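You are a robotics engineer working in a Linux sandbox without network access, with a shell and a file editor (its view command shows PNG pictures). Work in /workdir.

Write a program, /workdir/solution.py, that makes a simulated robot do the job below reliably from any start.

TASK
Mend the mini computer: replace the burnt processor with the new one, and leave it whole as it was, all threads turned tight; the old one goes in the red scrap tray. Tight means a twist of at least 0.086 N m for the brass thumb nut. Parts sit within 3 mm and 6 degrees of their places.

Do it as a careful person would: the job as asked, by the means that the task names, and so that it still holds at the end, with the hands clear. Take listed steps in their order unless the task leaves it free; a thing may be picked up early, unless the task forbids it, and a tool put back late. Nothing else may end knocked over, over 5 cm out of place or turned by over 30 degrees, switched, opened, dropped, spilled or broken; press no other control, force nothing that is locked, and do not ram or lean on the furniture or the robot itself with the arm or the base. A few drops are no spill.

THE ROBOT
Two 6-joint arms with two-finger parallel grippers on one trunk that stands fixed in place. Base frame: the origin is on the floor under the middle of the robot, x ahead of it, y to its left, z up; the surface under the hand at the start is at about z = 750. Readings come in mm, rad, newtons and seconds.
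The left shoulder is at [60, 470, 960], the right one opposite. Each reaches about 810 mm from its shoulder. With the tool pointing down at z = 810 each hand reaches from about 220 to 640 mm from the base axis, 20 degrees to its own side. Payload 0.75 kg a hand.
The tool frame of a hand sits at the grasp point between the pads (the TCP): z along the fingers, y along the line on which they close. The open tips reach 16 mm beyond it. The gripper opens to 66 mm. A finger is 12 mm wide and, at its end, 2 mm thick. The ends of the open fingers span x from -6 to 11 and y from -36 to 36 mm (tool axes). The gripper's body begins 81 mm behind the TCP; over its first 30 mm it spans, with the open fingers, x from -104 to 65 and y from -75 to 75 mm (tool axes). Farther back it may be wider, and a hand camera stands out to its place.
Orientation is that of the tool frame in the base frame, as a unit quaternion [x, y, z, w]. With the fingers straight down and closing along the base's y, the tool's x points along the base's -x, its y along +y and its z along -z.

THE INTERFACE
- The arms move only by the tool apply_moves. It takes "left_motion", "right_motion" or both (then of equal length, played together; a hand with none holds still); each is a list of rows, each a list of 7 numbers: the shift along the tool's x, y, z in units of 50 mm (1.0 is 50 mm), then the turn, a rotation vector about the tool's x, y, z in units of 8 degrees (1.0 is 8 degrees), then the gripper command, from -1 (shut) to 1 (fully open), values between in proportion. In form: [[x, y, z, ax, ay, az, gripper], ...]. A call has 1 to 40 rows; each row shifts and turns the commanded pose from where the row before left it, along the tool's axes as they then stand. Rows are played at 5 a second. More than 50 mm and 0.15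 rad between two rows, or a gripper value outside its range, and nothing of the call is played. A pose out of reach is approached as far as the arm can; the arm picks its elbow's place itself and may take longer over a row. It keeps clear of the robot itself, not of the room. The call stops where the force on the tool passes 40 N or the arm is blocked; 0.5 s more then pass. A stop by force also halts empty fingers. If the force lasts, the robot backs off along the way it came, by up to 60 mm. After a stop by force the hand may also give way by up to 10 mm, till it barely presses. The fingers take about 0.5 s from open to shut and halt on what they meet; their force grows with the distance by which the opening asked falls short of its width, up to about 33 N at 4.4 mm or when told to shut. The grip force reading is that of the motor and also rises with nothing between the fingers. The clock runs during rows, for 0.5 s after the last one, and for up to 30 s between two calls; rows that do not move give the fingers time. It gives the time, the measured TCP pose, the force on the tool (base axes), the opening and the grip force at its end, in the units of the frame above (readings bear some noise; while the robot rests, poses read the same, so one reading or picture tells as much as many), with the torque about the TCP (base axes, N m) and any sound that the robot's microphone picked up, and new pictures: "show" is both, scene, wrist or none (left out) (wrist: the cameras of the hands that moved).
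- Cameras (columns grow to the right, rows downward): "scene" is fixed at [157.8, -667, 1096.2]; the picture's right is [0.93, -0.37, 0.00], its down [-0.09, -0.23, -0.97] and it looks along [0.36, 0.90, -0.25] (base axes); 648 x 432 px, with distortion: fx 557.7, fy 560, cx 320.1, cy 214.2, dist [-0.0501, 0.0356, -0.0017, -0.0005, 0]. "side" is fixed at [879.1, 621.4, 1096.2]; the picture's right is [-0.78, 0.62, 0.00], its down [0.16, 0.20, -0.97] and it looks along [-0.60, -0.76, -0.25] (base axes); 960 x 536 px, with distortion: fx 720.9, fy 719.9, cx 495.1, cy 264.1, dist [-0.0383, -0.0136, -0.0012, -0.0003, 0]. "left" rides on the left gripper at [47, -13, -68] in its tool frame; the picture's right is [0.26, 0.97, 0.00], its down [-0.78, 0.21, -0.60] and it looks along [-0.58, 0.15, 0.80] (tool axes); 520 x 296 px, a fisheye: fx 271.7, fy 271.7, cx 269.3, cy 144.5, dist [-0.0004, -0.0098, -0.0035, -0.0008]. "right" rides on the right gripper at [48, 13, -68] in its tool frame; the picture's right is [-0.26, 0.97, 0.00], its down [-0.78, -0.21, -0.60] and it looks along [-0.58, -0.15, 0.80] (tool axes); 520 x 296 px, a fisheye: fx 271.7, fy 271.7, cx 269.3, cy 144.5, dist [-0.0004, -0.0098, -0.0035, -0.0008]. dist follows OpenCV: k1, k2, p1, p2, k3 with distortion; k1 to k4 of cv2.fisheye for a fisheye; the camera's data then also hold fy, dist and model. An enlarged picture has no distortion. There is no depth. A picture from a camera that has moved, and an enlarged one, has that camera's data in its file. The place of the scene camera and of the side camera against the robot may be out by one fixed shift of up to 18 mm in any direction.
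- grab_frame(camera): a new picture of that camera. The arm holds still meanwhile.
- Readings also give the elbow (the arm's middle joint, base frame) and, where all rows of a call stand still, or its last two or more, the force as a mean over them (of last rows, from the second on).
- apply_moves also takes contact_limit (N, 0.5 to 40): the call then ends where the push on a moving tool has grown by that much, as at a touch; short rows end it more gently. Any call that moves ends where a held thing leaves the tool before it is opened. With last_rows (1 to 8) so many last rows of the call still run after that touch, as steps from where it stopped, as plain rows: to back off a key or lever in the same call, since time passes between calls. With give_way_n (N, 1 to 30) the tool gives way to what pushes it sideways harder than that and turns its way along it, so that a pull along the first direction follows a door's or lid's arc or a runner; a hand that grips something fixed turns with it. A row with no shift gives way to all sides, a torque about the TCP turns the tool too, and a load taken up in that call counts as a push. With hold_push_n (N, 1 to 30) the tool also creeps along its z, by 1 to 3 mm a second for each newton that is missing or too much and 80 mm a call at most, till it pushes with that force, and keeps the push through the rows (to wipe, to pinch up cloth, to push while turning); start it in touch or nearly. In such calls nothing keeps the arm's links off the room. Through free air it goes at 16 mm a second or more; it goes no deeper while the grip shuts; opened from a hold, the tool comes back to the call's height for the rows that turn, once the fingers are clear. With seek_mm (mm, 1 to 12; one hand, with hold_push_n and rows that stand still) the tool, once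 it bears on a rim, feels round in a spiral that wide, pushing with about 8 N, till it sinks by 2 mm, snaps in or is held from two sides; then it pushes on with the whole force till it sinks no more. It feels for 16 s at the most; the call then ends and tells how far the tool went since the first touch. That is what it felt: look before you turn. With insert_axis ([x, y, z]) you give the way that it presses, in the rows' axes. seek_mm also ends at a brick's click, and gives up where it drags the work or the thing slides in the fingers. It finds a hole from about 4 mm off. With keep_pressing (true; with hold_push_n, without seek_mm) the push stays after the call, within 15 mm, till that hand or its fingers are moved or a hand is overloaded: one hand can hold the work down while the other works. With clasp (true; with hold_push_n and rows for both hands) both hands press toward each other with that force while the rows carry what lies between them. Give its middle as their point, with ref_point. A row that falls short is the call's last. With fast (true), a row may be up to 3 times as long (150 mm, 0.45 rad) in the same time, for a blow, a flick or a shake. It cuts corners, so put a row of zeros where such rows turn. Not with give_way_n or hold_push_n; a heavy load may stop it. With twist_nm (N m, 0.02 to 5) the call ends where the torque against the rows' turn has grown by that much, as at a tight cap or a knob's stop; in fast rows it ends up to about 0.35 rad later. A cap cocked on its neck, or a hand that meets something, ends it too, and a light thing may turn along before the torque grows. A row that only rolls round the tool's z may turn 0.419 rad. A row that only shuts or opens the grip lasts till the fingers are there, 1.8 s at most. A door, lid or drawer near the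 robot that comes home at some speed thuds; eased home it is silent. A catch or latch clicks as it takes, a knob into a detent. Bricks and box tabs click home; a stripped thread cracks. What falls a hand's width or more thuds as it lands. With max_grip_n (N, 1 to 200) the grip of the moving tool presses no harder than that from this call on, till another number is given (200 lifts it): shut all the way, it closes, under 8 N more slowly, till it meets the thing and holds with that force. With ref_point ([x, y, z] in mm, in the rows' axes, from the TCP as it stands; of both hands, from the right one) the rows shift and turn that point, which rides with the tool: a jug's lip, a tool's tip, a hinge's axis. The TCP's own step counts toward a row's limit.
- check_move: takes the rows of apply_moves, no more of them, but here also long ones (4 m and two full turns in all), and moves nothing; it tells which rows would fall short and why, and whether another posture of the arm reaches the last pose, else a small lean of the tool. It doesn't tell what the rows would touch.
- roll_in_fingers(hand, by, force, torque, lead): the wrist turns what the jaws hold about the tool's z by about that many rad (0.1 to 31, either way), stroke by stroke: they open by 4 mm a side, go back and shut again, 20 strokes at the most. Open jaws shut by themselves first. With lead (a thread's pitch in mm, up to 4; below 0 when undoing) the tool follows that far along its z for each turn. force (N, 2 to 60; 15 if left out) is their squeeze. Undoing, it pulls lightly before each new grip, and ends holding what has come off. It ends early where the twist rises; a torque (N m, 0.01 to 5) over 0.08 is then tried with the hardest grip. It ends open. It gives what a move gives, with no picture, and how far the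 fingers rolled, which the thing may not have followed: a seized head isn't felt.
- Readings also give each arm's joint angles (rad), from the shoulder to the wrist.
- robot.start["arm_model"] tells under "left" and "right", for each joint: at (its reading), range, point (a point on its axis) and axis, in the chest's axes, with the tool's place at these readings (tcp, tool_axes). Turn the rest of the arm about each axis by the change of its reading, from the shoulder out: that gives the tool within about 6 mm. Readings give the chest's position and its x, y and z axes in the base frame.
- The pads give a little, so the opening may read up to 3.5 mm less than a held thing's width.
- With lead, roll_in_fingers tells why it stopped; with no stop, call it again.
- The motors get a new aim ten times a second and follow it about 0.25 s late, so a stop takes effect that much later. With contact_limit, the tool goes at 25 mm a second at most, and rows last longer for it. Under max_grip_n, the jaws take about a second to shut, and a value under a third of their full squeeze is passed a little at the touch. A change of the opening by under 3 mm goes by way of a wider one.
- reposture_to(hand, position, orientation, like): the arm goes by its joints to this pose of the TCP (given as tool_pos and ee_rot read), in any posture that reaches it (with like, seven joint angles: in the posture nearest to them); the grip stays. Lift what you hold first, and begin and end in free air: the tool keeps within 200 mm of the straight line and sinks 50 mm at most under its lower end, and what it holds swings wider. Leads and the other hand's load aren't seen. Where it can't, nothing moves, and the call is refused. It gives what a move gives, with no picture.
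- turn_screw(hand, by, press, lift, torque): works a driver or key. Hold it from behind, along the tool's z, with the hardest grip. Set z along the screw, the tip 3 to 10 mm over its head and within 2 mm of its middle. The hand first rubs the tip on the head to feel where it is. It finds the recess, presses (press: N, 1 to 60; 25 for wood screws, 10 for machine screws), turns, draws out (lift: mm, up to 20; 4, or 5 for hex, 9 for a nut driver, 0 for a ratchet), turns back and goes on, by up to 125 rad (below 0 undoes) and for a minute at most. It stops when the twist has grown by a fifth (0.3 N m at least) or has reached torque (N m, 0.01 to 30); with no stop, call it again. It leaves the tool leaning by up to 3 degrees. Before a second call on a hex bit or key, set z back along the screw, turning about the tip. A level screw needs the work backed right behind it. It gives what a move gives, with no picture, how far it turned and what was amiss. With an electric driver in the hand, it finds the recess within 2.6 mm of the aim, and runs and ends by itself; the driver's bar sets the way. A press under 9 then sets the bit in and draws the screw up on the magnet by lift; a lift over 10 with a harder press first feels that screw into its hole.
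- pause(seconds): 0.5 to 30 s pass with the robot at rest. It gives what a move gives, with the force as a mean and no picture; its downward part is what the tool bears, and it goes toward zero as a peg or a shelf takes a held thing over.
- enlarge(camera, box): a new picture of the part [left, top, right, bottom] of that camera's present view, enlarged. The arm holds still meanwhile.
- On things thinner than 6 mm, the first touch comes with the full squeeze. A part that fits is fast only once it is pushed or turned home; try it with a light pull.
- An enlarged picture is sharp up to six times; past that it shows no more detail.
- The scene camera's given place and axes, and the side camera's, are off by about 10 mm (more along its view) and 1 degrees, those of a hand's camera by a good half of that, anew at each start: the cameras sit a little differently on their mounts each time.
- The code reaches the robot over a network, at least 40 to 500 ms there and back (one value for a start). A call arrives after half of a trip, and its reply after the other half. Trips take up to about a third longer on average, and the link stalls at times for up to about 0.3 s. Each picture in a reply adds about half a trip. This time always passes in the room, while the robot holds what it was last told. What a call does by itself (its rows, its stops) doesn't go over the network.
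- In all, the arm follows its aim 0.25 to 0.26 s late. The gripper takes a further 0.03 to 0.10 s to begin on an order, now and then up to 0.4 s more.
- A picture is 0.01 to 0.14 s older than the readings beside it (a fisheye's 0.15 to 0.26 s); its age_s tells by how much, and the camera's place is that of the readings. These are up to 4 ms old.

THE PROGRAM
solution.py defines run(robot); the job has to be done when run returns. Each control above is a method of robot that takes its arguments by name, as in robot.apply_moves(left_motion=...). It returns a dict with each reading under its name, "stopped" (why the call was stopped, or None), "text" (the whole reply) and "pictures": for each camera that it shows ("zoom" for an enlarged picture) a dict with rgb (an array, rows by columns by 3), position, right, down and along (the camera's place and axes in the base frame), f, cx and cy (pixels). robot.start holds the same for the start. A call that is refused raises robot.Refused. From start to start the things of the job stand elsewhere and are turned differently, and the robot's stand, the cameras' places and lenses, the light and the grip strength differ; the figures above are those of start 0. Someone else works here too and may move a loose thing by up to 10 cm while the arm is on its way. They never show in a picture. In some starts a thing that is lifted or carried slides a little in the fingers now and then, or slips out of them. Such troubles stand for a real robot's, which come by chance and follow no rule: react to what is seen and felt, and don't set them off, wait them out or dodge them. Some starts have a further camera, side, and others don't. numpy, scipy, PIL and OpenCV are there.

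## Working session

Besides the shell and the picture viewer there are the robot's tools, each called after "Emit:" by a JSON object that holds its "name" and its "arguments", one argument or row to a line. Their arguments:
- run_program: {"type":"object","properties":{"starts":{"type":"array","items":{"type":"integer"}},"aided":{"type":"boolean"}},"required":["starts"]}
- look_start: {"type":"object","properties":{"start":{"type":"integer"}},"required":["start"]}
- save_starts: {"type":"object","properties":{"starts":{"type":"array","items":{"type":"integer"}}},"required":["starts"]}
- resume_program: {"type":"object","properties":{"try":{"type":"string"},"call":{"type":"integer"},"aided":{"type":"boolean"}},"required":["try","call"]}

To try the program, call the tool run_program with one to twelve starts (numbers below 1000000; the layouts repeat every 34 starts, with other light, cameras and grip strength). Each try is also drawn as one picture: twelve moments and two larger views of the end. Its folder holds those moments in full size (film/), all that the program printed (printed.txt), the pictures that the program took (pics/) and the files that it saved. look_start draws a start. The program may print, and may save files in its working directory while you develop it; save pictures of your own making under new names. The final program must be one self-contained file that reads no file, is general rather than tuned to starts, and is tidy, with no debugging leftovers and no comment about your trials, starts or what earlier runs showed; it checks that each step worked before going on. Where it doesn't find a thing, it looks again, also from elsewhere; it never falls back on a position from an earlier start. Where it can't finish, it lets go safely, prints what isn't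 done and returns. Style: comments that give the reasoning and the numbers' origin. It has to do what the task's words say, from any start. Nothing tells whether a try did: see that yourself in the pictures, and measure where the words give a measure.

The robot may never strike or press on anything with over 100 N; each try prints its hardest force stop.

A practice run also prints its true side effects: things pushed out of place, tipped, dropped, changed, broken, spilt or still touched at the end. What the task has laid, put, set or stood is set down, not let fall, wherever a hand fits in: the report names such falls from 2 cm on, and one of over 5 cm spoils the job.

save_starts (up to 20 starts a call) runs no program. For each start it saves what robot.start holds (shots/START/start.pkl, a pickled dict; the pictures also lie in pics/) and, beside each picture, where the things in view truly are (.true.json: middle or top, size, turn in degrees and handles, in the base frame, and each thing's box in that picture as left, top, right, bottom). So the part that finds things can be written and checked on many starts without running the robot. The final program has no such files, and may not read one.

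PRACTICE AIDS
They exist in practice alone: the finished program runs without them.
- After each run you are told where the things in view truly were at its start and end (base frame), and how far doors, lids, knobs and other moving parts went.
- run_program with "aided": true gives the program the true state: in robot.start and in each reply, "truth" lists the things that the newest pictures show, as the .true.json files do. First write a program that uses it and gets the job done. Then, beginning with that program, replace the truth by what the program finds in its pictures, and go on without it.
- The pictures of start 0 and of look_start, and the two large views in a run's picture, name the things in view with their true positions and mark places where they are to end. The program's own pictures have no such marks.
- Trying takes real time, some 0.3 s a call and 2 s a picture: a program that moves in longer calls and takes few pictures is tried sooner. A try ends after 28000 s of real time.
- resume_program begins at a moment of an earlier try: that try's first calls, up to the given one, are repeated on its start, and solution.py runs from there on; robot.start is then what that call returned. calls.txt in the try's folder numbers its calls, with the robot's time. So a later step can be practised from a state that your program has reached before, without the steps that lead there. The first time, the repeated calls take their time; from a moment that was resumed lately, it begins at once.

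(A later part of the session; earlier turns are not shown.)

Emit:
{"name": "run_program", "arguments": {
  "starts": [0],
  "aided": true
}}

```text
start 0: the program ran to its end; ended at 3 s after 8 calls; force stops 0; side effects: none; picture: runs/003_start0/film.png
truly, at the start (base frame, mm): opened mini computer middle [471.0, 51.0, 787.0], turned -78.0 degrees; new processor middle [424.0, 281.0, 764.0], turned -105.0 degrees; finned heat sink middle [471.0, 51.0, 786.0], turned -78.0 degrees; blue clamp bar middle [471.0, 51.0, 800.0], turned -78.0 degrees; brass thumb nut middle [461.0, 96.0, 809.0], turned -78.0 degrees; fan bracket middle [471.0, 51.0, 814.0], turned -78.0 degrees; red scrap tray top [515.0, -160.0, 754.0], turned -90.0 degrees; chip rest middle [424.0, 281.0, 756.0], turned -105.0 degrees; red scrap tray middle [515.0, -160.0, 761.0], turned -90.0 degrees; microfibre cloth middle [713.0, 138.0, 753.0]; kitchen scale tare button middle [684.0, -190.0, 769.0], slid to -0.0 (shut 0.0, open 2.0)
truly, at the end (base frame, mm): opened mini computer middle [471.0, 51.0, 787.0], turned -78.0 degrees; new processor middle [424.0, 281.0, 764.0], turned -105.0 degrees; finned heat sink middle [471.0, 51.0, 786.0], turned -78.0 degrees; blue clamp bar middle [471.0, 51.0, 800.0], turned -78.0 degrees; brass thumb nut middle [461.0, 96.0, 809.0], turned -78.0 degrees; fan bracket middle [471.0, 51.0, 814.0], turned -78.0 degrees; red scrap tray top [515.0, -160.0, 754.0], turned -90.0 degrees; chip rest middle [424.0, 281.0, 756.0], turned -105.0 degrees; red scrap tray middle [515.0, -160.0, 761.0], turned -90.0 degrees; microfibre cloth middle [713.0, 138.0, 753.0]; kitchen scale tare button middle [684.0, -190.0, 769.0], slid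 to -0.0 (shut 0.0, open 2.0)
truly, parts that move: kitchen scale tare button slides from 0 (shut) to 2 (open) mm: -0 at the start, -0 to -0 on the way, -0 at the end
29.3, 'cy': -273.0, 'age_s': 0.094, 'rgb': (538, 960, 3)} ['stopped', 'text', '5.94 times; it has an f, cx and cy of its own', 'truth', 'pictures']
5.82 times; it has an f, cx and cy of its own
{'position': array([ 879.1,  621.4, 1096.2]), 'right': array([-0.7826,  0.6225,  0.    ]), 'down': array([ 0.1564,  0.1966, -0.9679]), 'along': array([-0.6026, -0.7575, -0.2512]), 'f': 4197.0, 'cx': -488.3, 'cy': -971.3, 'age_s': 0.065, 'rgb': (538, 960, 3)} ['stopped', 'text', '5.82 times; it has an f, cx and cy of its own', 'truth', 'pictures']
3.96 times; it has an f, cx and cy of its own
{'position': array([ 157.8, -667. , 1096.2]), 'right': array([ 0.9286, -0.3712,  0.    ]), 'down': array([-0.0926, -0.2317, -0.9684]), 'along': array([ 0.3594,  0.8992, -0.2495]), 'f': 2207.0, 'cx': 304.3, 'cy': -82.1, 'age_s': 0.092, 'rgb': (436, 648, 3)} ['stopped', 'text', '3.96 times; it has an f, cx and cy of its own', 'truth', 'pictures']
5.87 times; it has an f, cx and cy of its own
{'position': array([ 157.8, -667. , 1096.2]), 'right': array([ 0.9286, -0.3712,  0.    ]), 'down': array([-0.0926, -0.2317, -0.9684]), 'along': array([ 0.3594,  0.8992, -0.2495]), 'f': 3275.5, 'cx': 294.9, 'cy': -132.7, 'age_s': 0.097, 'rgb': (436, 648, 3)} ['stopped', 'text', '5.87 times; it has an f, cx and cy of its own', 'truth', 'pictures']
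1.75 times; it has an f, cx and cy of its own
{'position': array([ 354.7,  218.5, 1092.7]), 'right': array([-0.2514,  0.9679,  0.0107]), 'down': array([0.7846, 0.1973, 0.5878]), 'along': array([ 0.5668,  0.1562, -0.809 ]), 'f': 475.3, 'cx': 644.5, 'cy': 494.0, 'age_s': 0.179, 'rgb': (520, 520, 3)} ['stopped', 'text', '1.75 times; it has an f, cx and cy of its own', 'truth', 'pictures']
1.86 times; it has an f, cx and cy of its own
{'position': array([ 289.6,  -92.5, 1111.3]), 'right': array([ 0.2524,  0.9674, -0.017 ]), 'down': array([ 0.7812, -0.1935,  0.5934]), 'along': array([ 0.5709, -0.1632, -0.8047]), 'f': 505.0, 'cx': -115.6, 'cy': 500.6, 'age_s': 0.183, 'rgb': (520, 520, 3)} ['stopped', 'text', '1.86 times; it has an f, cx and cy of its own', 'truth', 'pictures']
5.05 times; it has an f, cx and cy of its own
{'position': array([ 354.7,  218.5, 1092.7]), 'right': array([-0.2514,  0.9679,  0.0108]), 'down': array([0.7846, 0.1973, 0.5877]), 'along': array([ 0.5667,  0.1562, -0.809 ]), 'f': 1371.5, 'cx': 52.1, 'cy': 844.4, 'age_s': 0.18, 'rgb': (520, 520, 3)} ['stopped', 'text', '5.05 times; it has an f, cx and cy of its own', 'truth', 'pictures']
```

```bash
cd /workdir; ls -R runs/003_start0; cat runs/003_start0/printed.txt | head -30; cat runs/003_start0/calls.txt
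```

```text
runs/003_start0:
calls.txt
film
film.png
pics
printed.txt
solution.py

runs/003_start0/film:
00_0s.png
01_0s.png
02_0s.png
03_0s.png
04_0s.png
05_0s.png
06_3s.png
07_3s.png
08_3s.png
09_3s.png
10_3s.png
11_3s.png

runs/003_start0/pics:
000_left.json
000_left.png
000_right.json
000_right.png
000_scene.json
000_scene.png
000_side.json
000_side.png
001_zoom.json
001_zoom.png
002_zoom.json
002_zoom.png
003_zoom.json
003_zoom.png
004_zoom.json
004_zoom.png
005_zoom.json
005_zoom.png
006_zoom.json
006_zoom.png
007_zoom.json
007_zoom.png
008_zoom.json
008_zoom.png
[{"name": "opened mini computer", "centre": [471.0, 51.0, 787.0], "size": [170.0, 136.0, 75.0], "yaw": -78.0, "tilt": 0, "foot_top_z": [750.0, 825.0]}, {"name": "new processor", "centre": [424.0, 281.0, 764.0], "size": [38.0, 38.0, 4.0], "yaw": -105.0, "tilt": 0, "foot_top_z": [762.0, 766.0]}, {"name": "finned heat sink", "centre": [471.0, 51.0, 786.0], "size": [56.0, 56.0, 22.0], "yaw": -78.0, "tilt": 0, "foot_top_z": [775.0, 797.0]}, {"name": "blue clamp bar", "centre": [471.0, 51.0, 800.0], "size": [108.0, 12.0, 6.0], "yaw": -78.0, "tilt": 0, "foot_top_z": [797.0, 803.0]}, {"name": "brass thumb nut", "centre": [461.0, 96.0, 809.0], "size": [18.0, 17.0, 12.0], "yaw": -78.0, "tilt": 0, "foot_top_z": [803.0, 815.0]}, {"name": "fan bracket", "centre": [471.0, 51.0, 814.0], "size": [162.0, 57.0, 15.0], "yaw": -78.0, "tilt": 0, "foot_top_z": [807.0, 821.0]}, {"name": "red scrap tray", "top": [515.0, -160.0, 754.0], "size": [88.0, 74.0], "yaw": -90.0}, {"name": "chip rest", "centre": [424.0, 281.0, 756.0], "size": [60.0, 60.0, 12.0], "yaw": -105.0, "tilt": 0, "foot_top_z": [750.0, 762.0]}, {"name": "red scrap tray", "centre": [515.0, -160.0, 761.0], "size": [100.0, 85.0, 22.0], "yaw": -90.0, "tilt": 0, "foot_top_z":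 [750.0, 772.0]}, {"name": "microfibre cloth", "centre": [713.0, 138.0, 753.0], "corners": [[808.0, 60.0, 753.0], [789.0, 236.0, 753.0], [612.0, 218.0, 753.0], [632.0, 42.0, 753.0]], "top_z": 755.0}, {"name": "kitchen scale tare button", "centre": [684.0, -190.0, 769.0], "handles": [[684.0, -190.0, 771.0]], "moves": "slides", "axis": [0.0, 0.0, -1.0], "now": -0.0, "shut_open": [0.0, 2.0]}]
['Refused', 'start']
3.33 times; it has an f, cx and cy of its own
{'position': array([ 879.1,  621.4, 1096.2]), 'right': array([-0.7826,  0.6225,  0.    ]), 'down': array([ 0.1564,  0.1966, -0.9679]), 'along': array([-0.6026, -0.7575, -0.2512]), 'f': 2403.7, 'cx': 564.0, 'cy': -120.1, 'age_s': 0.078, 'rgb': (538, 960, 3)} ['stopped', 'text', '3.33 times; it has an f, cx and cy of its own', 'truth', 'pictures']
5.94 times; it has an f, cx and cy of its own
{'position': array([ 879.1,  621.4, 1096.2]), 'right': array([-0.7826,  0.6225,  0.    ]), 'down': array([ 0.1564,  0.1966, -0.9679]), 'along': array([-0.6026, -0.7575, -0.2512]), 'f': 4280.6, 'cx': 629.3, 'cy': -273.0, 'age_s': 0.094, 'rgb': (538, 960, 3)} ['stopped', 'text', '5.94 times; it has an f, cx and cy of its own', 'truth', 'pictures']
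5.82 times; it has an f, cx and cy of its own
{'position': array([ 879.1,  621.4, 1096.2]), 'right': array([-0.7826,  0.6225,  0.    ]), 'down': array([ 0.1564,  0.1966, -0.9679]), 'along': array([-0.6026, -0.7575, -0.2512]), 'f': 4197.0, 'cx': -488.3, 'cy': -971.3, 'age_s': 0.065, 'rgb': (538, 960, 3)} ['stopped', 'text', '5.82 times; it has an f, cx and cy of its own', 'truth', 'pictures']
3.96 times; it has an f, cx and cy of its own
{'position': array([ 157.8, -667. , 1096.2]), 'right': array([ 0.9286, -0.3712,  0.    ]), 'down': array([-0.0926, -0.2317, -0.9684]), 'along': array([ 0.3594,  0.8992, -0.2495]), 'f': 2207.0, 'cx': 304.3, 'cy': -82.1, 'age_s': 0.092, 'rgb': (436, 648, 3)} ['stopped', 'text', '3.96 times; it has an f, cx and cy of its own', 'truth', 'pictures']
5.87 times; it has an f, cx and cy of its own
{'position': array([ 157.8, -667. , 1096.2]), 'right': array([ 0.9286, -0.3712,  0.    ]), 'down': array([-0.0926, -0.2317, -0.9684]), 'along': array([ 0.3594,  0.8992, -0.2495]), 'f': 3275.5, 'cx': 294.9, 'cy': -132.7, 'age_s': 0.097, 'rgb': (436, 648, 3)} ['stopped', 'text', '5.87 times; it has an f, cx and cy of its own', 'truth', 'pictures']
1.75 times; it has an f, cx and cy of its own
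{'position': array([ 354.7,  218.5, 1092.7]), 'right': array([-0.2514,  0.9679,  0.0107]), 'down': array([0.7846, 0.1973, 0.5878]), 'along': array([ 0.5668,  0.1562, -0.809 ]), 'f': 475.3, 'cx': 644.5, 'cy': 494.0, 'age_s': 0.179, 'rgb': (520, 520, 3)} ['stopped', 'text', '1.75 times; it has an f, cx and cy of its own', 'truth', 'pictures']
1.86 times; it has an f, cx and cy of its own
{'position': array([ 289.6,  -92.5, 1111.3]), 'right': array([ 0.2524,  0.9674, -0.017 ]), 'down': array([ 0.7812, -0.1935,  0.5934]), 'along': array([ 0.5709, -0.1632, -0.8047]), 'f': 505.0, 'cx': -115.6, 'cy': 500.6, 'age_s': 0.183, 'rgb': (520, 520, 3)} ['stopped', 'text', '1.86 times; it has an f, cx and cy of its own', 'truth', 'pictures']
5.05 times; it has an f, cx and cy of its own
{'position': array([ 354.7,  218.5, 1092.7]), 'right': array([-0.2514,  0.9679,  0.0108]), 'down': array([0.7846, 0.1973, 0.5877]), 'along': array([ 0.5667,  0.1562, -0.809 ]), 'f': 1371.5, 'cx': 52.1, 'cy': 844.4, 'age_s': 0.18, 'rgb': (520, 520, 3)} ['stopped', 'text', '5.05 times; it has an f, cx and cy of its own', 'truth', 'pictures']
1 0.2 s enlarge
2 0.5 s enlarge
3 0.9 s enlarge
4 1.2 s enlarge
5 1.5 s enlarge
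6 1.9 s enlarge
7 2.2 s enlarge
8 2.5 s enlarge
```

View /workdir/runs/003_start0/pics/001_zoom.png

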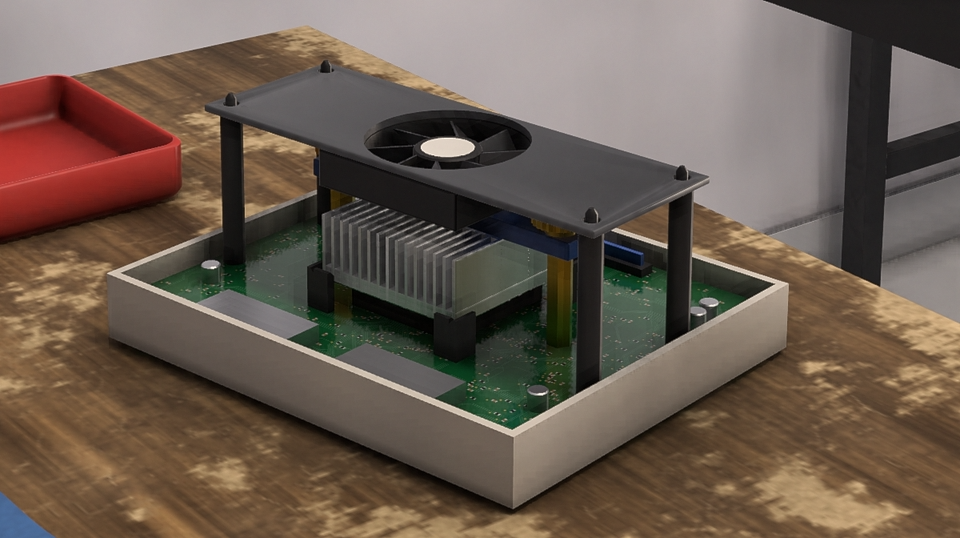

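View /workdir/runs/003_start0/pics/002_zoom.png

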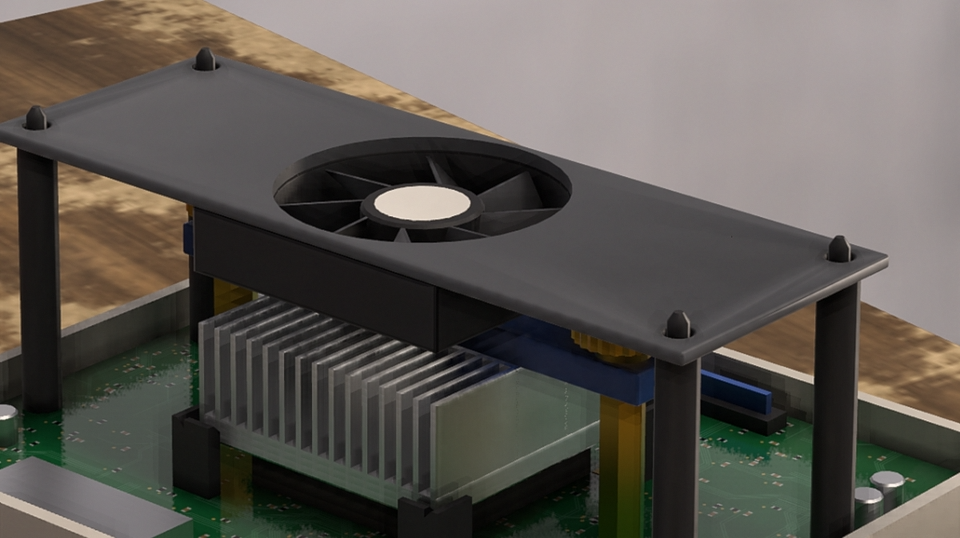

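View /workdir/runs/003_start0/pics/003_zoom.png

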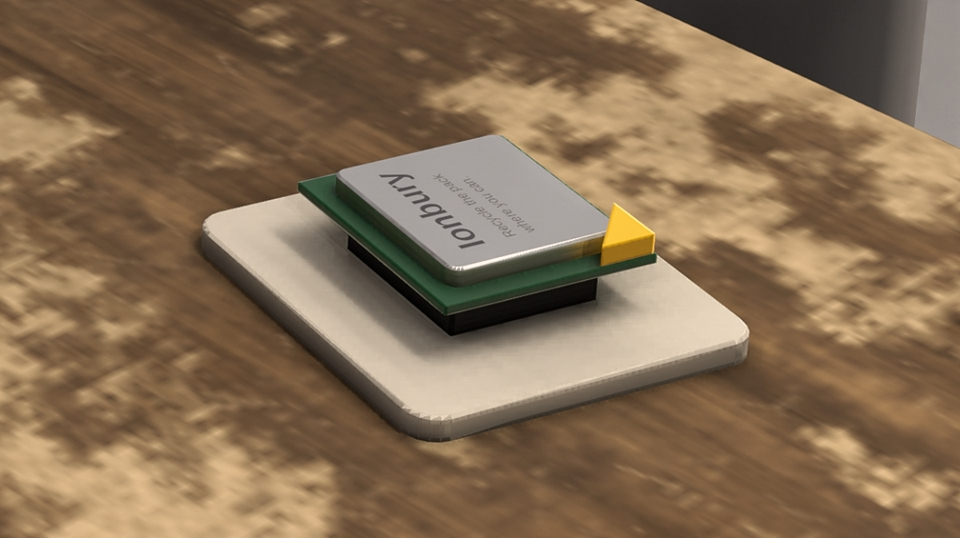

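View /workdir/runs/003_start0/pics/004_zoom.png

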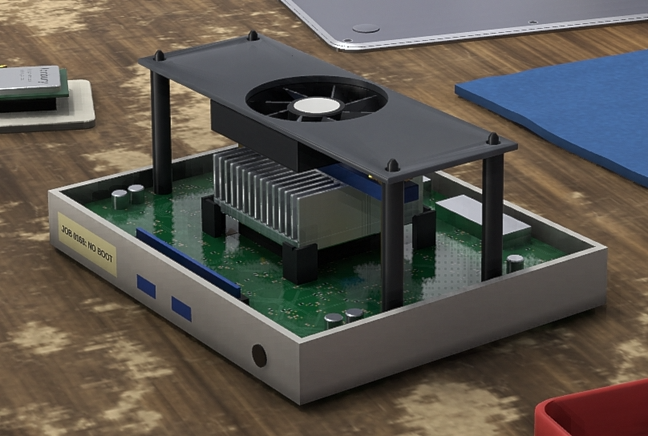

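View /workdir/runs/003_start0/pics/006_zoom.png

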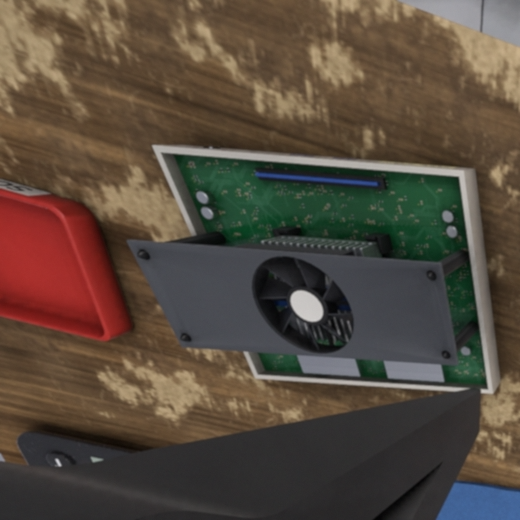

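View /workdir/runs/003_start0/pics/008_zoom.png

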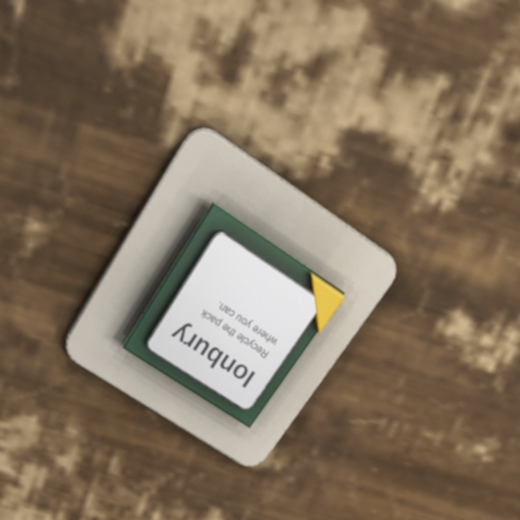

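View /workdir/runs/003_start0/film.png

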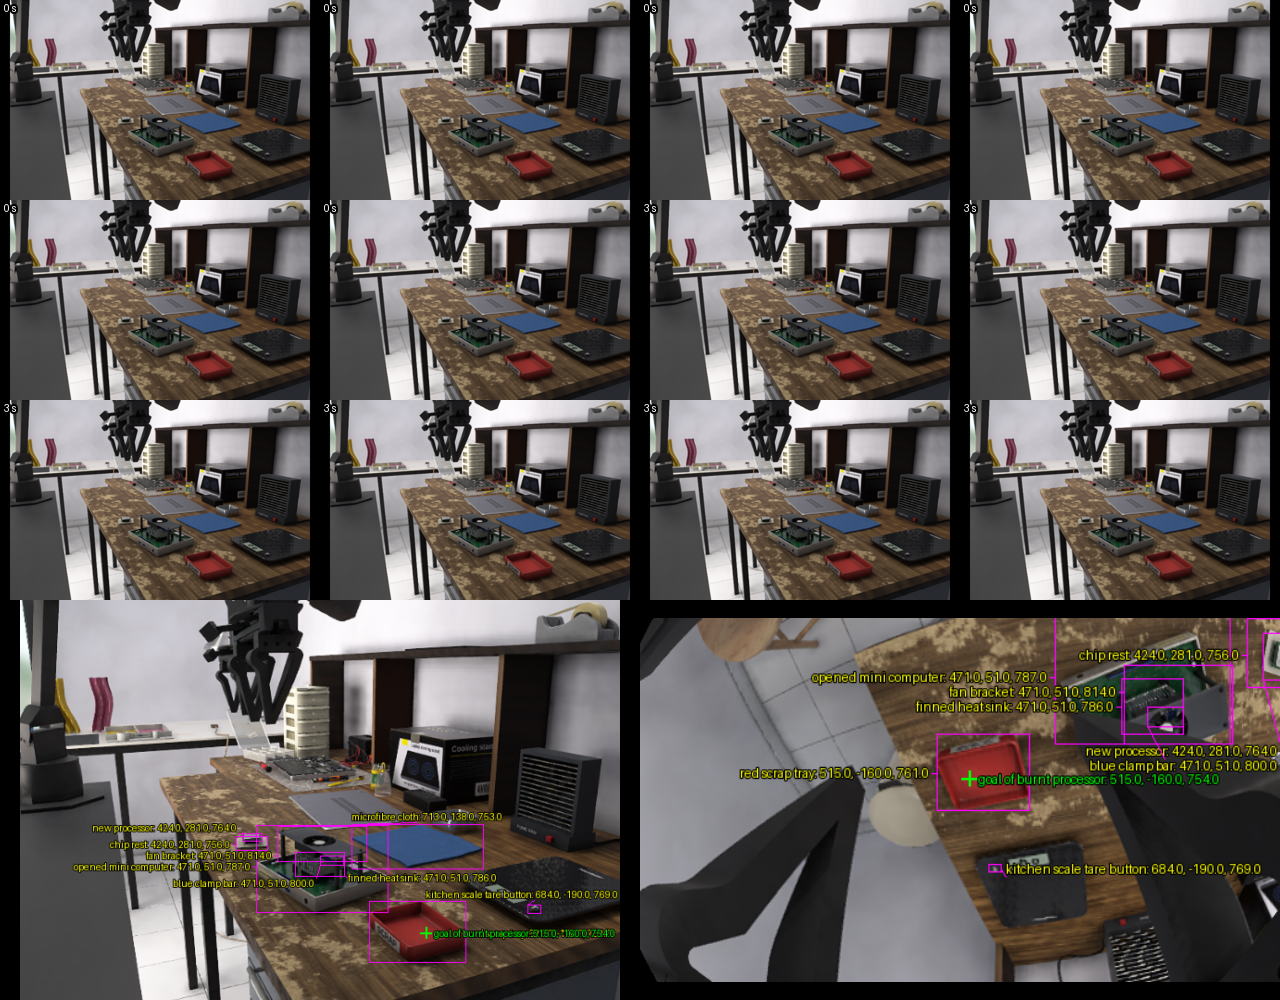

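```bash
cd /workdir; python3 - <<'E'
import json,glob,pickle
names={}
for i in range(40):
    S=set()
    for f in glob.glob(f'shots/{i}/pics/*.true.json'):
        for t in json.load(open(f))['things']:
            names[t['name']]=t
            if 'nut' in t['name']: S.add((t['name'],tuple(t['centre'])))
    s=pickle.load(open(f'shots/{i}/start.pkl','rb'))
    P=s['pictures']
    print(i,S if len(S)>1 else len(S),[ (c,P[c]['rgb'].shape[:2],P[c]['f'],P[c]['position'].tolist() if c in('scene','side') else '') for c in P], s['arm_model']['left']['point'][1], s['chest position'])
print(names.keys())
E
mkdir -p dev; cat > dev/lib.py <<'E'
import numpy as np, pickle, json, time, os
from scipy.spatial.transform import Rotation as Rot
def T_of(p,R):
    T=np.eye(4);T[:3,:3]=R;T[:3,3]=p;return T
def read(r,h):
    return T_of(r[h+'_tool_pos'],Rot.from_quat(r[h+'_ee_rot']).as_matrix())
def down(yaw=0,pitch=0,roll=0):
    return Rot.from_euler('z',yaw,degrees=True).as_matrix()@np.diag([-1.,1,-1])@Rot.from_euler('yx',[pitch,roll],degrees=True).as_matrix()
def rows(A,B,g,step=25,turn=0.12,n=None):
    d=B[:3,3]-A[:3,3]; w=Rot.from_matrix(A[:3,:3].T@B[:3,:3]).as_rotvec()
    n=n or int(max(1,np.ceil(np.linalg.norm(d)/step),np.ceil(np.linalg.norm(w)/turn)))
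    out=[]
    for i in range(n):
        R=A[:3,:3]@Rot.from_rotvec(w*i/n).as_matrix()
        out.append([*(R.T@d/n/50),*(np.degrees(w/n)/8),g])
    return [[float(x) for x in r] for r in out]
E
cat > solution.py <<'E'
import sys,os
print(os.getcwd(), os.listdir('.'))
sys.path.insert(0,'/workdir/dev')
from lib import *
def run(robot):
    r=robot.start
    h='left'
    A=read(r,h)
    B=T_of([400,150,900],down(0))
    r=robot.apply_moves(left_motion=rows(A,B,1))
    print(r['text'])
    def show(tag): print(tag,r['time_s'],r[h+'_tool_pos'],np.round(np.degrees(Rot.from_matrix(read(r,h)[:3,:3]@down(0).T).as_rotvec()),2),r[h+'_force'],r['stopped'])
    show('go')
    for i in range(3):
        r=robot.apply_moves(left_motion=[[0,0,0,0,0,0,1]]); show('zero')
    for ax in range(3):
        for sg in (1,-1):
            for i in range(6):
                row=[0,0,0,0,0,0,1]; row[ax]=sg*1/50
                r=robot.apply_moves(left_motion=[row]); show(f'ax{ax} {sg}')
    r=robot.pause(seconds=2); show('pause')
E
```

```text
0 1 [('scene', (432, 648), 557.7, [157.8, -667.0, 1096.2]), ('right', (296, 520), 271.7, ''), ('left', (296, 520), 271.7, ''), ('side', (536, 960), 720.9, [879.1, 621.4, 1096.2])] [60.0, 470.0, 0.0] [-0.1, 0.0, 960.0]
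1 1 [('scene', (432, 648), 463.9, [761.2, -489.2, 1407.0]), ('right', (296, 520), 271.7, ''), ('left', (296, 520), 271.7, ''), ('side', (536, 960), 720.9, [325.4, 1019.5, 1192.4])] [60.0, 470.0, 0.0] [0.1, 0.0, 960.0]
2 1 [('scene', (432, 648), 543.8, [212.9, -719.2, 1085.0]), ('right', (296, 520), 271.7, ''), ('left', (296, 520), 271.7, ''), ('side', (536, 960), 659.8, [881.3, -414.2, 1312.7])] [60.0, 470.0, 0.0] [0.0, -0.0, 960.0]
3 {('brass thumb nut', (413.0, 51.0, 809.0)), ('brass thumb nut', (492.0, 99.0, 809.0))} [('scene', (432, 648), 522.7, [302.1, 759.7, 1103.7]), ('right', (296, 520), 271.7, ''), ('left', (296, 520), 271.7, ''), ('side', (536, 960), 632.3, [728.5, -598.3, 1103.0])] [60.0, 470.0, 0.0] [-0.2, -0.0, 959.9]
4 0 [('scene', (432, 648), 557.7, [874.1, -87.7, 1380.6]), ('right', (296, 520), 271.7, ''), ('left', (296, 520), 271.7, ''), ('side', (536, 960), 720.9, [716.7, 519.1, 1381.1])] [60.0, 470.0, 0.0] [0.0, -0.0, 960.1]
5 {('brass thumb nut', (444.0, 134.0, 809.0)), ('brass thumb nut', (458.0, 224.0, 809.0))} [('scene', (432, 648), 557.7, [917.7, 287.9, 1394.8]), ('right', (296, 520), 271.7, ''), ('left', (296, 520), 271.7, ''), ('side', (536, 960), 720.9, [-253.0, 421.6, 1157.7])] [60.0, 470.0, 0.0] [0.2, -0.1, 960.1]
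6 0 [('scene', (432, 648), 557.7, [821.2, 1049.6, 1177.1]), ('right', (296, 520), 271.7, ''), ('left', (296, 520), 271.7, ''), ('side', (536, 960), 662.7, [667.1, 461.9, 1503.7])] [60.0, 470.0, 0.0] [-0.0, -0.2, 960.0]
7 0 [('scene', (432, 648), 553.7, [965.0, 373.1, 1320.5]), ('right', (296, 520), 271.7, ''), ('left', (296, 520), 271.7, ''), ('side', (536, 960), 618.2, [854.5, -325.4, 1419.3])] [60.0, 470.0, 0.0] [-0.1, 0.0, 960.0]
8 1 [('scene', (432, 648), 557.7, [23.3, -709.8, 1119.6]), ('right', (296, 520), 271.7, ''), ('left', (296, 520), 271.7, ''), ('side', (536, 960), 720.9, [930.3, 286.6, 1338.6])] [60.0, 470.0, 0.0] [0.2, 0.1, 960.0]
9 0 [('scene', (432, 648), 557.7, [-145.6, 382.2, 1475.9]), ('right', (296, 520), 271.7, ''), ('left', (296, 520), 271.7, ''), ('side', (536, 960), 630.2, [738.2, 366.8, 1474.2])] [60.0, 470.0, 0.0] [-0.1, -0.1, 960.1]
10 1 [('scene', (432, 648), 557.7, [-241.3, 545.1, 1047.2]), ('right', (296, 520), 271.7, ''), ('left', (296, 520), 271.7, ''), ('side', (536, 960), 697.6, [759.3, -21.6, 1495.8])] [60.0, 470.0, 0.0] [-0.0, 0.0, 959.9]
11 0 [('scene', (432, 648), 475.8, [915.8, -273.4, 1416.9]), ('right', (296, 520), 271.7, ''), ('left', (296, 520), 271.7, ''), ('side', (536, 960), 691.3, [832.3, 404.5, 1405.2])] [60.0, 470.0, 0.0] [-0.0, -0.2, 959.9]
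12 0 [('scene', (432, 648), 512.0, [917.7, -136.3, 1380.2]), ('right', (296, 520), 271.7, ''), ('left', (296, 520), 271.7, ''), ('side', (536, 960), 697.9, [725.7, 536.3, 1311.2])] [60.0, 470.0, 0.0] [0.3, -0.1, 959.9]
13 0 [('scene', (432, 648), 557.7, [-100.9, 421.2, 1430.2]), ('right', (296, 520), 271.7, ''), ('left', (296, 520), 271.7, ''), ('side', (536, 960), 660.6, [683.1, 549.4, 1310.8])] [60.0, 470.0, 0.0] [-0.1, 0.1, 959.9]
14 0 [('scene', (432, 648), 545.0, [849.1, -152.5, 1468.8]), ('right', (296, 520), 271.7, ''), ('left', (296, 520), 271.7, ''), ('side', (536, 960), 720.9, [355.1, 655.2, 1797.0])] [60.0, 470.0, 0.0] [0.0, 0.1, 960.0]
15 0 [('scene', (432, 648), 510.4, [916.2, -239.7, 1464.0]), ('right', (296, 520), 271.7, ''), ('left', (296, 520), 271.7, ''), ('side', (536, 960), 720.9, [765.7, 361.7, 1464.3])] [60.0, 470.0, 0.0] [0.2, -0.1, 960.1]
16 0 [('scene', (432, 648), 557.7, [844.3, 113.9, 1483.4]), ('right', (296, 520), 271.7, ''), ('left', (296, 520), 271.7, ''), ('side', (536, 960), 720.9, [48.5, -402.1, 1483.3])] [60.0, 470.0, 0.0] [0.0, 0.1, 960.1]
17 0 [('scene', (432, 648), 513.0, [786.3, -551.8, 1325.8]), ('right', (296, 520), 271.7, ''), ('left', (296, 520), 271.7, ''), ('side', (536, 960), 720.9, [-200.4, -465.0, 1134.8])] [60.0, 470.0, 0.0] [0.1, -0.1, 960.0]
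18 0 [('scene', (432, 648), 508.7, [325.7, 668.4, 1339.9]), ('right', (296, 520), 271.7, ''), ('left', (296, 520), 271.7, ''), ('side', (536, 960), 664.0, [938.4, -283.7, 1327.0])] [60.0, 470.0, 0.0] [0.1, 0.2, 959.9]
19 {('brass thumb nut', (480.0, -41.0, 809.0)), ('brass thumb nut', (530.0, -119.0, 809.0))} [('scene', (432, 648), 553.7, [880.8, 532.5, 1056.5]), ('right', (296, 520), 271.7, ''), ('left', (296, 520), 271.7, ''), ('side', (536, 960), 720.7, [246.4, -766.9, 1070.8])] [60.0, 470.0, 0.0] [-0.1, -0.2, 960.0]
20 0 [('scene', (432, 648), 557.7, [181.2, 963.9, 1587.1]), ('right', (296, 520), 271.7, ''), ('left', (296, 520), 271.7, ''), ('side', (536, 960), 663.4, [942.3, -214.5, 1379.4])] [60.0, 470.0, 0.0] [-0.1, -0.0, 959.9]
21 0 [('scene', (432, 648), 527.8, [917.4, -187.7, 1369.4]), ('right', (296, 520), 271.7, ''), ('left', (296, 520), 271.7, ''), ('side', (536, 960), 708.4, [172.3, 695.5, 1368.9])] [60.0, 470.0, 0.0] [-0.0, -0.1, 960.1]
22 1 [('scene', (432, 648), 557.7, [860.9, 392.7, 1400.5]), ('right', (296, 520), 271.7, ''), ('left', (296, 520), 271.7, ''), ('side', (536, 960), 720.9, [97.6, -599.4, 1144.4])] [60.0, 470.0, 0.0] [0.1, -0.1, 960.0]
23 1 [('scene', (432, 648), 557.7, [804.9, 713.2, 1055.7]), ('right', (296, 520), 271.7, ''), ('left', (296, 520), 271.7, ''), ('side', (536, 960), 720.9, [-400.8, 591.1, 1476.2])] [60.0, 470.0, 0.0] [0.2, -0.0, 960.0]
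24 0 [('scene', (432, 648), 556.2, [832.7, 359.6, 1336.7]), ('right', (296, 520), 271.7, ''), ('left', (296, 520), 271.7, ''), ('side', (536, 960), 638.3, [800.6, -554.2, 1112.5])] [60.0, 470.0, 0.0] [-0.2, -0.1, 960.0]
25 0 [('scene', (432, 648), 557.7, [-168.1, -462.6, 1317.7]), ('right', (296, 520), 271.7, ''), ('left', (296, 520), 271.7, ''), ('side', (536, 960), 659.9, [865.6, -391.1, 1322.1])] [60.0, 470.0, 0.0] [0.1, 0.0, 960.1]
26 {('brass thumb nut', (368.0, 103.0, 809.0)), ('brass thumb nut', (430.0, 171.0, 809.0))} [('scene', (432, 648), 516.7, [49.5, 761.1, 1097.0]), ('right', (296, 520), 271.7, ''), ('left', (296, 520), 271.7, ''), ('side', (536, 960), 657.1, [719.4, -302.0, 1438.5])] [60.0, 470.0, 0.0] [-0.1, -0.0, 960.1]
27 1 [('scene', (432, 648), 557.7, [-266.6, 412.5, 1121.2]), ('right', (296, 520), 271.7, ''), ('left', (296, 520), 271.7, ''), ('side', (536, 960), 720.9, [849.8, 257.7, 1411.9])] [60.0, 470.0, 0.0] [0.1, 0.1, 960.0]
28 0 [('scene', (432, 648), 497.1, [806.4, -341.2, 1408.8]), ('right', (296, 520), 271.7, ''), ('left', (296, 520), 271.7, ''), ('side', (536, 960), 720.9, [72.0, -316.0, 1526.8])] [60.0, 470.0, 0.0] [-0.0, 0.1, 960.1]
29 0 [('scene', (432, 648), 542.9, [-189.6, 426.2, 1361.2]), ('right', (296, 520), 271.7, ''), ('left', (296, 520), 271.7, ''), ('side', (536, 960), 720.9, [807.8, 494.1, 1361.6])] [60.0, 470.0, 0.0] [0.0, 0.3, 960.0]
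30 0 [('scene', (432, 648), 557.7, [237.2, -691.6, 1120.1]), ('right', (296, 520), 271.7, ''), ('left', (296, 520), 271.7, ''), ('side', (536, 960), 644.8, [940.6, -304.0, 1329.9])] [60.0, 470.0, 0.0] [0.1, -0.1, 960.0]
31 0 [('scene', (432, 648), 557.7, [769.9, 608.2, 1318.6]), ('right', (296, 520), 271.7, ''), ('left', (296, 520), 271.7, ''), ('side', (536, 960), 659.1, [848.9, -3.3, 1468.5])] [60.0, 470.0, 0.0] [-0.0, -0.2, 960.1]
32 1 [('scene', (432, 648), 489.2, [655.0, -666.6, 1076.8]), ('right', (296, 520), 271.7, ''), ('left', (296, 520), 271.7, ''), ('side', (536, 960), 720.9, [-13.4, 373.8, 1505.9])] [60.0, 470.0, 0.0] [0.1, -0.0, 960.2]
33 0 [('scene', (432, 648), 495.1, [857.3, -347.0, 1093.4]), ('right', (296, 520), 271.7, ''), ('left', (296, 520), 271.7, ''), ('side', (536, 960), 720.9, [750.0, 653.6, 1139.8])] [60.0, 470.0, 0.0] [0.0, -0.0, 960.0]
34 0 [('scene', (432, 648), 536.3, [974.1, -90.7, 1416.9]), ('right', (296, 520), 271.7, ''), ('left', (296, 520), 271.7, ''), ('side', (536, 960), 695.2, [743.6, 536.0, 1416.8])] [60.0, 470.0, 0.0] [-0.1, 0.1, 960.0]
35 0 [('scene', (432, 648), 465.1, [797.6, -451.8, 1406.3]), ('right', (296, 520), 271.7, ''), ('left', (296, 520), 271.7, ''), ('side', (536, 960), 720.9, [290.0, 808.3, 1625.2])] [60.0, 470.0, 0.0] [0.1, 0.0, 959.9]
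36 1 [('scene', (432, 648), 545.1, [83.8, 638.7, 1046.1]), ('right', (296, 520), 271.7, ''), ('left', (296, 520), 271.7, ''), ('side', (536, 960), 639.3, [824.1, -341.1, 1433.5])] [60.0, 470.0, 0.0] [-0.2, -0.0, 960.1]
37 0 [('scene', (432, 648), 557.7, [924.1, -347.2, 1805.1]), ('right', (296, 520), 271.7, ''), ('left', (296, 520), 271.7, ''), ('side', (536, 960), 612.0, [627.0, -602.0, 1224.7])] [60.0, 470.0, 0.0] [0.0, -0.2, 960.0]
38 1 [('scene', (432, 648), 543.2, [-56.1, 390.9, 1509.2]), ('right', (296, 520), 271.7, ''), ('left', (296, 520), 271.7, ''), ('side', (536, 960), 720.9, [827.0, 672.7, 1099.3])] [60.0, 470.0, 0.0] [0.1, 0.2, 960.0]
39 1 [('scene', (432, 648), 494.1, [874.7, -220.8, 1349.2]), ('right', (296, 520), 271.7, ''), ('left', (296, 520), 271.7, ''), ('side', (536, 960), 673.9, [38.5, 751.4, 1077.5])] [60.0, 470.0, 0.0] [-0.1, 0.1, 960.0]
dict_keys(['opened mini computer', 'new processor', 'finned heat sink', 'blue clamp bar', 'brass thumb nut', 'fan bracket', 'red scrap tray', 'chip rest', 'microfibre cloth', 'kitchen scale tare button', 'tools drawer', 'kitchen scale', 'laptop bottom cover', 'marker pen', 'steel screw dish'])
```

Emit:
{"name": "run_program", "arguments": {
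  "starts": [0],
  "aided": true
}}

```text
start 0: the program ran to its end; ended at 41 s after 41 calls; force stops 0; side effects: none; picture: runs/004_start0/film.png
truly, at the start (base frame, mm): opened mini computer middle [471.0, 51.0, 787.0], turned -78.0 degrees; new processor middle [424.0, 281.0, 764.0], turned -105.0 degrees; finned heat sink middle [471.0, 51.0, 786.0], turned -78.0 degrees; blue clamp bar middle [471.0, 51.0, 800.0], turned -78.0 degrees; brass thumb nut middle [461.0, 96.0, 809.0], turned -78.0 degrees; fan bracket middle [471.0, 51.0, 814.0], turned -78.0 degrees; red scrap tray top [515.0, -160.0, 754.0], turned -90.0 degrees; chip rest middle [424.0, 281.0, 756.0], turned -105.0 degrees; red scrap tray middle [515.0, -160.0, 761.0], turned -90.0 degrees; microfibre cloth middle [713.0, 138.0, 753.0]; kitchen scale tare button middle [684.0, -190.0, 769.0], slid to -0.0 (shut 0.0, open 2.0)
truly, at the end (base frame, mm): opened mini computer middle [471.0, 51.0, 787.0], turned -78.0 degrees; new processor middle [424.0, 281.0, 764.0], turned -105.0 degrees; finned heat sink middle [471.0, 51.0, 786.0], turned -78.0 degrees; blue clamp bar middle [471.0, 51.0, 800.0], turned -78.0 degrees; brass thumb nut middle [461.0, 96.0, 809.0], turned -78.0 degrees; fan bracket middle [471.0, 51.0, 814.0], turned -78.0 degrees; red scrap tray top [515.0, -160.0, 754.0], turned -90.0 degrees; chip rest middle [424.0, 281.0, 756.0], turned -105.0 degrees; red scrap tray middle [515.0, -160.0, 761.0], turned -90.0 degrees; microfibre cloth middle [713.0, 138.0, 753.0]; tools drawer middle [544.0, 10.0, 587.0], slid to 0.0 (shut 0.0, open 380.0); kitchen scale tare button middle [684.0, -190.0, 769.0], slid to -0.0 (shut 0.0, open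 2.0)
truly, parts that move: kitchen scale tare button slides from 0 (shut) to 2 (open) mm: -0 at the start, -0 to -0 on the way, -0 at the end; tools drawer slides from 0 (shut) to 380 (open) mm: 0 at the start, 0 to 0 on the way, 0 at the end; cables drawer slides from 0 (shut) to 380 (open) mm: 0 at the start, 0 to 0 on the way, 0 at the end
] [ 0.   -0.23  0.23] [3.0, -2.2, 2.5] None
ax0 1 9.3 [397.0, 150.2, 900.3] [0.11 0.   0.23] [3.9, -4.6, 2.1] None
ax0 1 10.2 [396.9, 150.3, 900.2] [0.23 0.   0.23] [3.3, -4.9, 1.5] None
ax0 -1 11.1 [396.8, 150.3, 900.1] [0.23 0.   0.23] [2.7, -1.7, 2.0] None
ax0 -1 12.1 [396.8, 150.3, 900.1] [0.23 0.   0.23] [-1.7, 1.8, -0.2] None
ax0 -1 13.0 [396.8, 150.2, 900.1] [0.23 0.   0.23] [-4.1, 3.8, 0.1] None
ax0 -1 13.9 [396.9, 150.1, 900.2] [0.11 0.   0.23] [-5.0, 4.0, -0.3] None
ax0 -1 14.8 [397.2, 149.7, 900.9] [ 0.11 -0.11  0.23] [-8.0, 8.0, -1.1] None
ax0 -1 15.8 [398.2, 149.7, 901.4] [ 0.   -0.23  0.23] [-9.5, 8.4, -0.1] None
ax1 1 16.7 [399.3, 149.9, 901.9] [ 0.   -0.23  0.23] [-8.9, 8.7, -0.8] None
ax1 1 17.6 [400.4, 151.1, 901.9] [ 0.   -0.23  0.23] [-3.1, 3.0, 2.0] None
ax1 1 18.5 [400.5, 151.3, 901.8] [ 0.   -0.23  0.23] [1.9, -1.4, 2.4] None
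ax1 1 19.5 [400.4, 151.7, 901.4] [ 0.   -0.11  0.23] [3.2, -2.3, 2.9] None
ax1 1 20.4 [400.6, 152.4, 900.9] [ 0.11 -0.11  0.23] [4.3, -4.2, 2.7] None
ax1 1 21.3 [399.2, 153.9, 898.8] [0.34 0.11 0.23] [5.5, -5.6, 1.5] None
ax1 -1 22.2 [399.4, 154.5, 898.3] [0.34 0.23 0.23] [5.2, -4.4, 1.2] None
ax1 -1 23.2 [399.4, 154.5, 898.3] [0.34 0.23 0.23] [-1.1, 1.2, -1.1] None
ax1 -1 24.1 [399.5, 154.5, 898.4] [0.34 0.23 0.23] [-3.8, 3.6, -1.6] None
ax1 -1 25.0 [399.6, 154.4, 898.5] [0.34 0.23 0.34] [-6.2, 4.6, -1.8] None
ax1 -1 25.9 [400.1, 153.3, 900.0] [0.23 0.   0.34] [-8.1, 6.7, -1.9] None
ax1 -1 26.9 [400.5, 152.2, 900.9] [ 0.   -0.11  0.34] [-8.3, 7.5, -1.2] None
ax2 1 27.8 [400.6, 151.8, 900.5] [ 0.11 -0.11  0.34] [-8.0, 7.7, 0.6] None
ax2 1 28.7 [400.8, 151.9, 899.2] [0.11 0.   0.34] [-7.0, 7.1, 1.0] None
ax2 1 29.6 [400.9, 151.8, 899.2] [0.11 0.   0.34] [-6.5, 6.7, 0.5] None
ax2 1 30.6 [400.9, 151.1, 899.4] [ 0.   -0.23  0.34] [-1.5, 1.6, 1.7] None
ax2 1 31.5 [401.1, 150.8, 899.0] [-0.11 -0.23  0.34] [-2.5, 2.0, 2.6] None
ax2 1 32.4 [401.4, 150.6, 898.6] [-0.11 -0.34  0.34] [-2.5, 1.8, 2.9] None
ax2 -1 33.4 [401.3, 150.6, 898.5] [-0.11 -0.34  0.34] [-1.9, 1.7, 4.0] None
ax2 -1 34.3 [401.3, 150.6, 898.4] [-0.11 -0.23  0.34] [-2.6, 3.2, 1.0] None
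ax2 -1 35.2 [400.8, 151.0, 898.4] [ 0.   -0.11  0.34] [-6.6, 5.9, -0.8] None
ax2 -1 36.1 [400.7, 151.1, 898.5] [ 0.11 -0.11  0.34] [-6.4, 5.0, -0.7] None
ax2 -1 37.1 [400.4, 151.3, 898.5] [0.11 0.   0.34] [-4.4, 4.6, -1.7] None
ax2 -1 38.0 [400.3, 151.4, 898.5] [0.23 0.11 0.34] [-3.9, 2.9, -2.6] None
pause 40.7 [400.5, 151.3, 898.8] [0.23 0.11 0.34] [-2.7, 2.5, -1.9] None
```

```bash
cd /workdir; head -40 runs/004_start0/printed.txt
```

```text
/workdir/runs/004_start0 ['.link', 'solution.py', 'printed.txt', 'pics']
time_s: 1.9
left_tool_pos: [399.0, 152.9, 903.1]
left_ee_rot: [-0.001, 1.0, 0.002, 0.0]
left_force: [-7.7, 8.3, 0.7]
left_torque: [0.2, 0.13, -0.04]
left_finger_gap: 65.9
left_grasp_force: 0.1
left_joint angles: [0.752, 0.445, 0.0, 1.475, -0.002, 1.225, 0.756]
left_elbow: [191.9, 343.8, 1205.5]
right_tool_pos: [336.7, -105.6, 1043.2]
right_ee_rot: [-0.003, 1.0, -0.007, -0.004]
right_force: [-2.0, -2.9, -2.0]
right_torque: [0.26, -0.08, 0.04]
right_finger_gap: 66.2
right_grasp_force: 0.1
right_joint angles: [0.922, 0.361, 0.0, 1.131, -0.002, 1.667, 0.916]
right_elbow: [155.8, -339.5, 1215.5]
left joints allow a turn about the tool's z of: [3.665, -2.269]
chest position: [-0.1, 0.0, 960.0]
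chest axes: [[1.0, 0.0, 0.0], [0.0, 1.0, 0.0], [0.0, 0.0, 1.0]]
go 1.9 [399.0, 152.9, 903.1] [0.23 0.   0.11] [-7.7, 8.3, 0.7] None
zero 2.8 [399.5, 152.4, 902.7] [0.23 0.   0.23] [-8.5, 7.4, 1.3] None
zero 3.7 [399.6, 152.2, 902.7] [0.23 0.   0.23] [-7.7, 7.6, 1.1] None
zero 4.7 [399.7, 152.1, 902.7] [0.23 0.   0.23] [-6.4, 7.2, 1.2] None
ax0 1 5.6 [399.9, 151.7, 902.7] [ 0.11 -0.11  0.34] [-2.7, 2.8, 1.5] None
ax0 1 6.5 [399.6, 151.2, 902.4] [ 0.   -0.11  0.34] [-0.1, 0.5, 1.2] None
ax0 1 7.4 [399.0, 150.3, 902.1] [ 0.   -0.23  0.23] [3.1, -2.3, 2.2] None
ax0 1 8.4 [398.2, 149.4, 902.1] [ 0.   -0.23  0.23] [3.0, -2.2, 2.5] None
ax0 1 9.3 [397.0, 150.2, 900.3] [0.11 0.   0.23] [3.9, -4.6, 2.1] None
ax0 1 10.2 [396.9, 150.3, 900.2] [0.23 0.   0.23] [3.3, -4.9, 1.5] None
ax0 -1 11.1 [396.8, 150.3, 900.1] [0.23 0.   0.23] [2.7, -1.7, 2.0] None
ax0 -1 12.1 [396.8, 150.3, 900.1] [0.23 0.   0.23] [-1.7, 1.8, -0.2] None
ax0 -1 13.0 [396.8, 150.2, 900.1] [0.23 0.   0.23] [-4.1, 3.8, 0.1] None
ax0 -1 13.9 [396.9, 150.1, 900.2] [0.11 0.   0.23] [-5.0, 4.0, -0.3] None
ax0 -1 14.8 [397.2, 149.7, 900.9] [ 0.11 -0.11  0.23] [-8.0, 8.0, -1.1] None
ax0 -1 15.8 [398.2, 149.7, 901.4] [ 0.   -0.23  0.23] [-9.5, 8.4, -0.1] None
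ax1 1 16.7 [399.3, 149.9, 901.9] [ 0.   -0.23  0.23] [-8.9, 8.7, -0.8] None
ax1 1 17.6 [400.4, 151.1, 901.9] [ 0.   -0.23  0.23] [-3.1, 3.0, 2.0] None
ax1 1 18.5 [400.5, 151.3, 901.8] [ 0.   -0.23  0.23] [1.9, -1.4, 2.4] None
```

```bash
cd /workdir; cat >> dev/lib.py <<'E'

class Dev:
    """exploration helper"""
    def __init__(s,robot):
        s.robot=robot; s.r=robot.start; s.log=[]
        s.cmd={h:read(s.r,h) for h in('left','right')}
        s.g={h:1.0 for h in('left','right')}
        s.truth=robot.start.get('truth')
    def keep(s,r,tag=''):
        if 'left_tool_pos' in r: s.r=r
        if r.get('truth'): s.truth=r['truth']
        for c,p in r.get('pictures',{}).items():
            s.log.append(dict(tag=tag,cam=c,pic=p,r={k:v for k,v in s.r.items() if k!='pictures'},truth=r.get('truth')))
        return r
    def save(s): pickle.dump(s.log,open('log.pkl','wb'))
    def play(s,h,R,**k):
        for i in range(0,len(R),40):
            r=s.keep(s.robot.apply_moves(**{h+'_motion':R[i:i+40]},**k))
        return r
    def go(s,h,B,g=None,step=25,**k):
        if g is not None: s.g[h]=g
        r=s.play(h,rows(s.cmd[h],B,s.g[h],step),**k); s.cmd[h]=B.copy()
        if r['stopped']: print('STOP',r['stopped']); s.cmd[h]=read(r,h)
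        return r
    def grip(s,h,g,**k):
        s.g[h]=g; return s.play(h,[[0,0,0,0,0,0,g]]*2,**k)
    def show(s,h,tag=''):
        r=s.r; T=read(r,h); e=Rot.from_matrix(T[:3,:3]@s.cmd[h][:3,:3].T).as_rotvec()
        print(tag,r['time_s'],r[h+'_tool_pos'],'err',np.round(T[:3,3]-s.cmd[h][:3,3],1),np.round(np.degrees(e),2),'F',r[h+'_force'],r[h+'_torque'],'gap',r[h+'_finger_gap'],r[h+'_grasp_force'],r['stopped'])
    def frame(s,c,tag=''): return s.keep(s.robot.grab_frame(camera=c),tag)
    def zoom(s,c,box,tag=''): return s.keep(s.robot.enlarge(camera=c,box=[int(b) for b in box]),tag+'@'+c)
    def zoom_at(s,h,P,half,tag=''):
        T=read(s.r,h)@HANDCAM[h]; v=T[:3,:3].T@(np.array(P)-T[:3,3])
        th=np.arctan2(np.hypot(v[0],v[1]),v[2]); u=v[:2]/np.hypot(v[0],v[1])*th*271.7+[269.3,144.5]
        u=np.clip(u,[half,half],[520-half,296-half])
        return s.zoom(h,[u[0]-half,u[1]-half,u[0]+half,u[1]+half],tag)
def campose(p): return T_of(p['position'],np.array([p['right'],p['down'],p['along']]).T)
_s=pickle.load(open('/workdir/shots/0/start.pkl','rb'))
HANDCAM={h:np.linalg.inv(read(_s,h))@campose(_s['pictures'][h]) for h in('left','right')}
E
cat > solution.py <<'E'
import sys,os
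sys.path.insert(0,'/workdir/dev')
from lib import *
def run(robot):
    d=Dev(robot); t0=time.time()
    C=np.array([471,51,800.])
    d.go('right',T_of([330,-330,1000],down(0)))
    h='left'
    for yaw,back,z in [(12,20,930),(102,20,900),(102,0,850),(-78,20,900),(-78,0,850)]:
        R=down(yaw)
        p=C+R[:,0]*back; p[2]=z
        d.go(h,T_of(p,R)); d.show(h)
        d.frame(h,f'y{yaw}z{z}')
        d.zoom_at(h,C,110,f'y{yaw}z{z}')
    d.go(h,T_of([471,51,900],down(-78)))
    d.zoom('side',[370,130,600,460]); d.zoom('scene',[230,100,430,345])
    d.go(h,T_of([713,138,830],down(0)))
    for g in (1,0,-1):
        d.grip(h,g); d.show(h); d.frame(h,f'g{g}')
    d.zoom(h,[200,110,340,250])
    d.save(); print(time.time()-t0)
E
```

```text
(no output)
```

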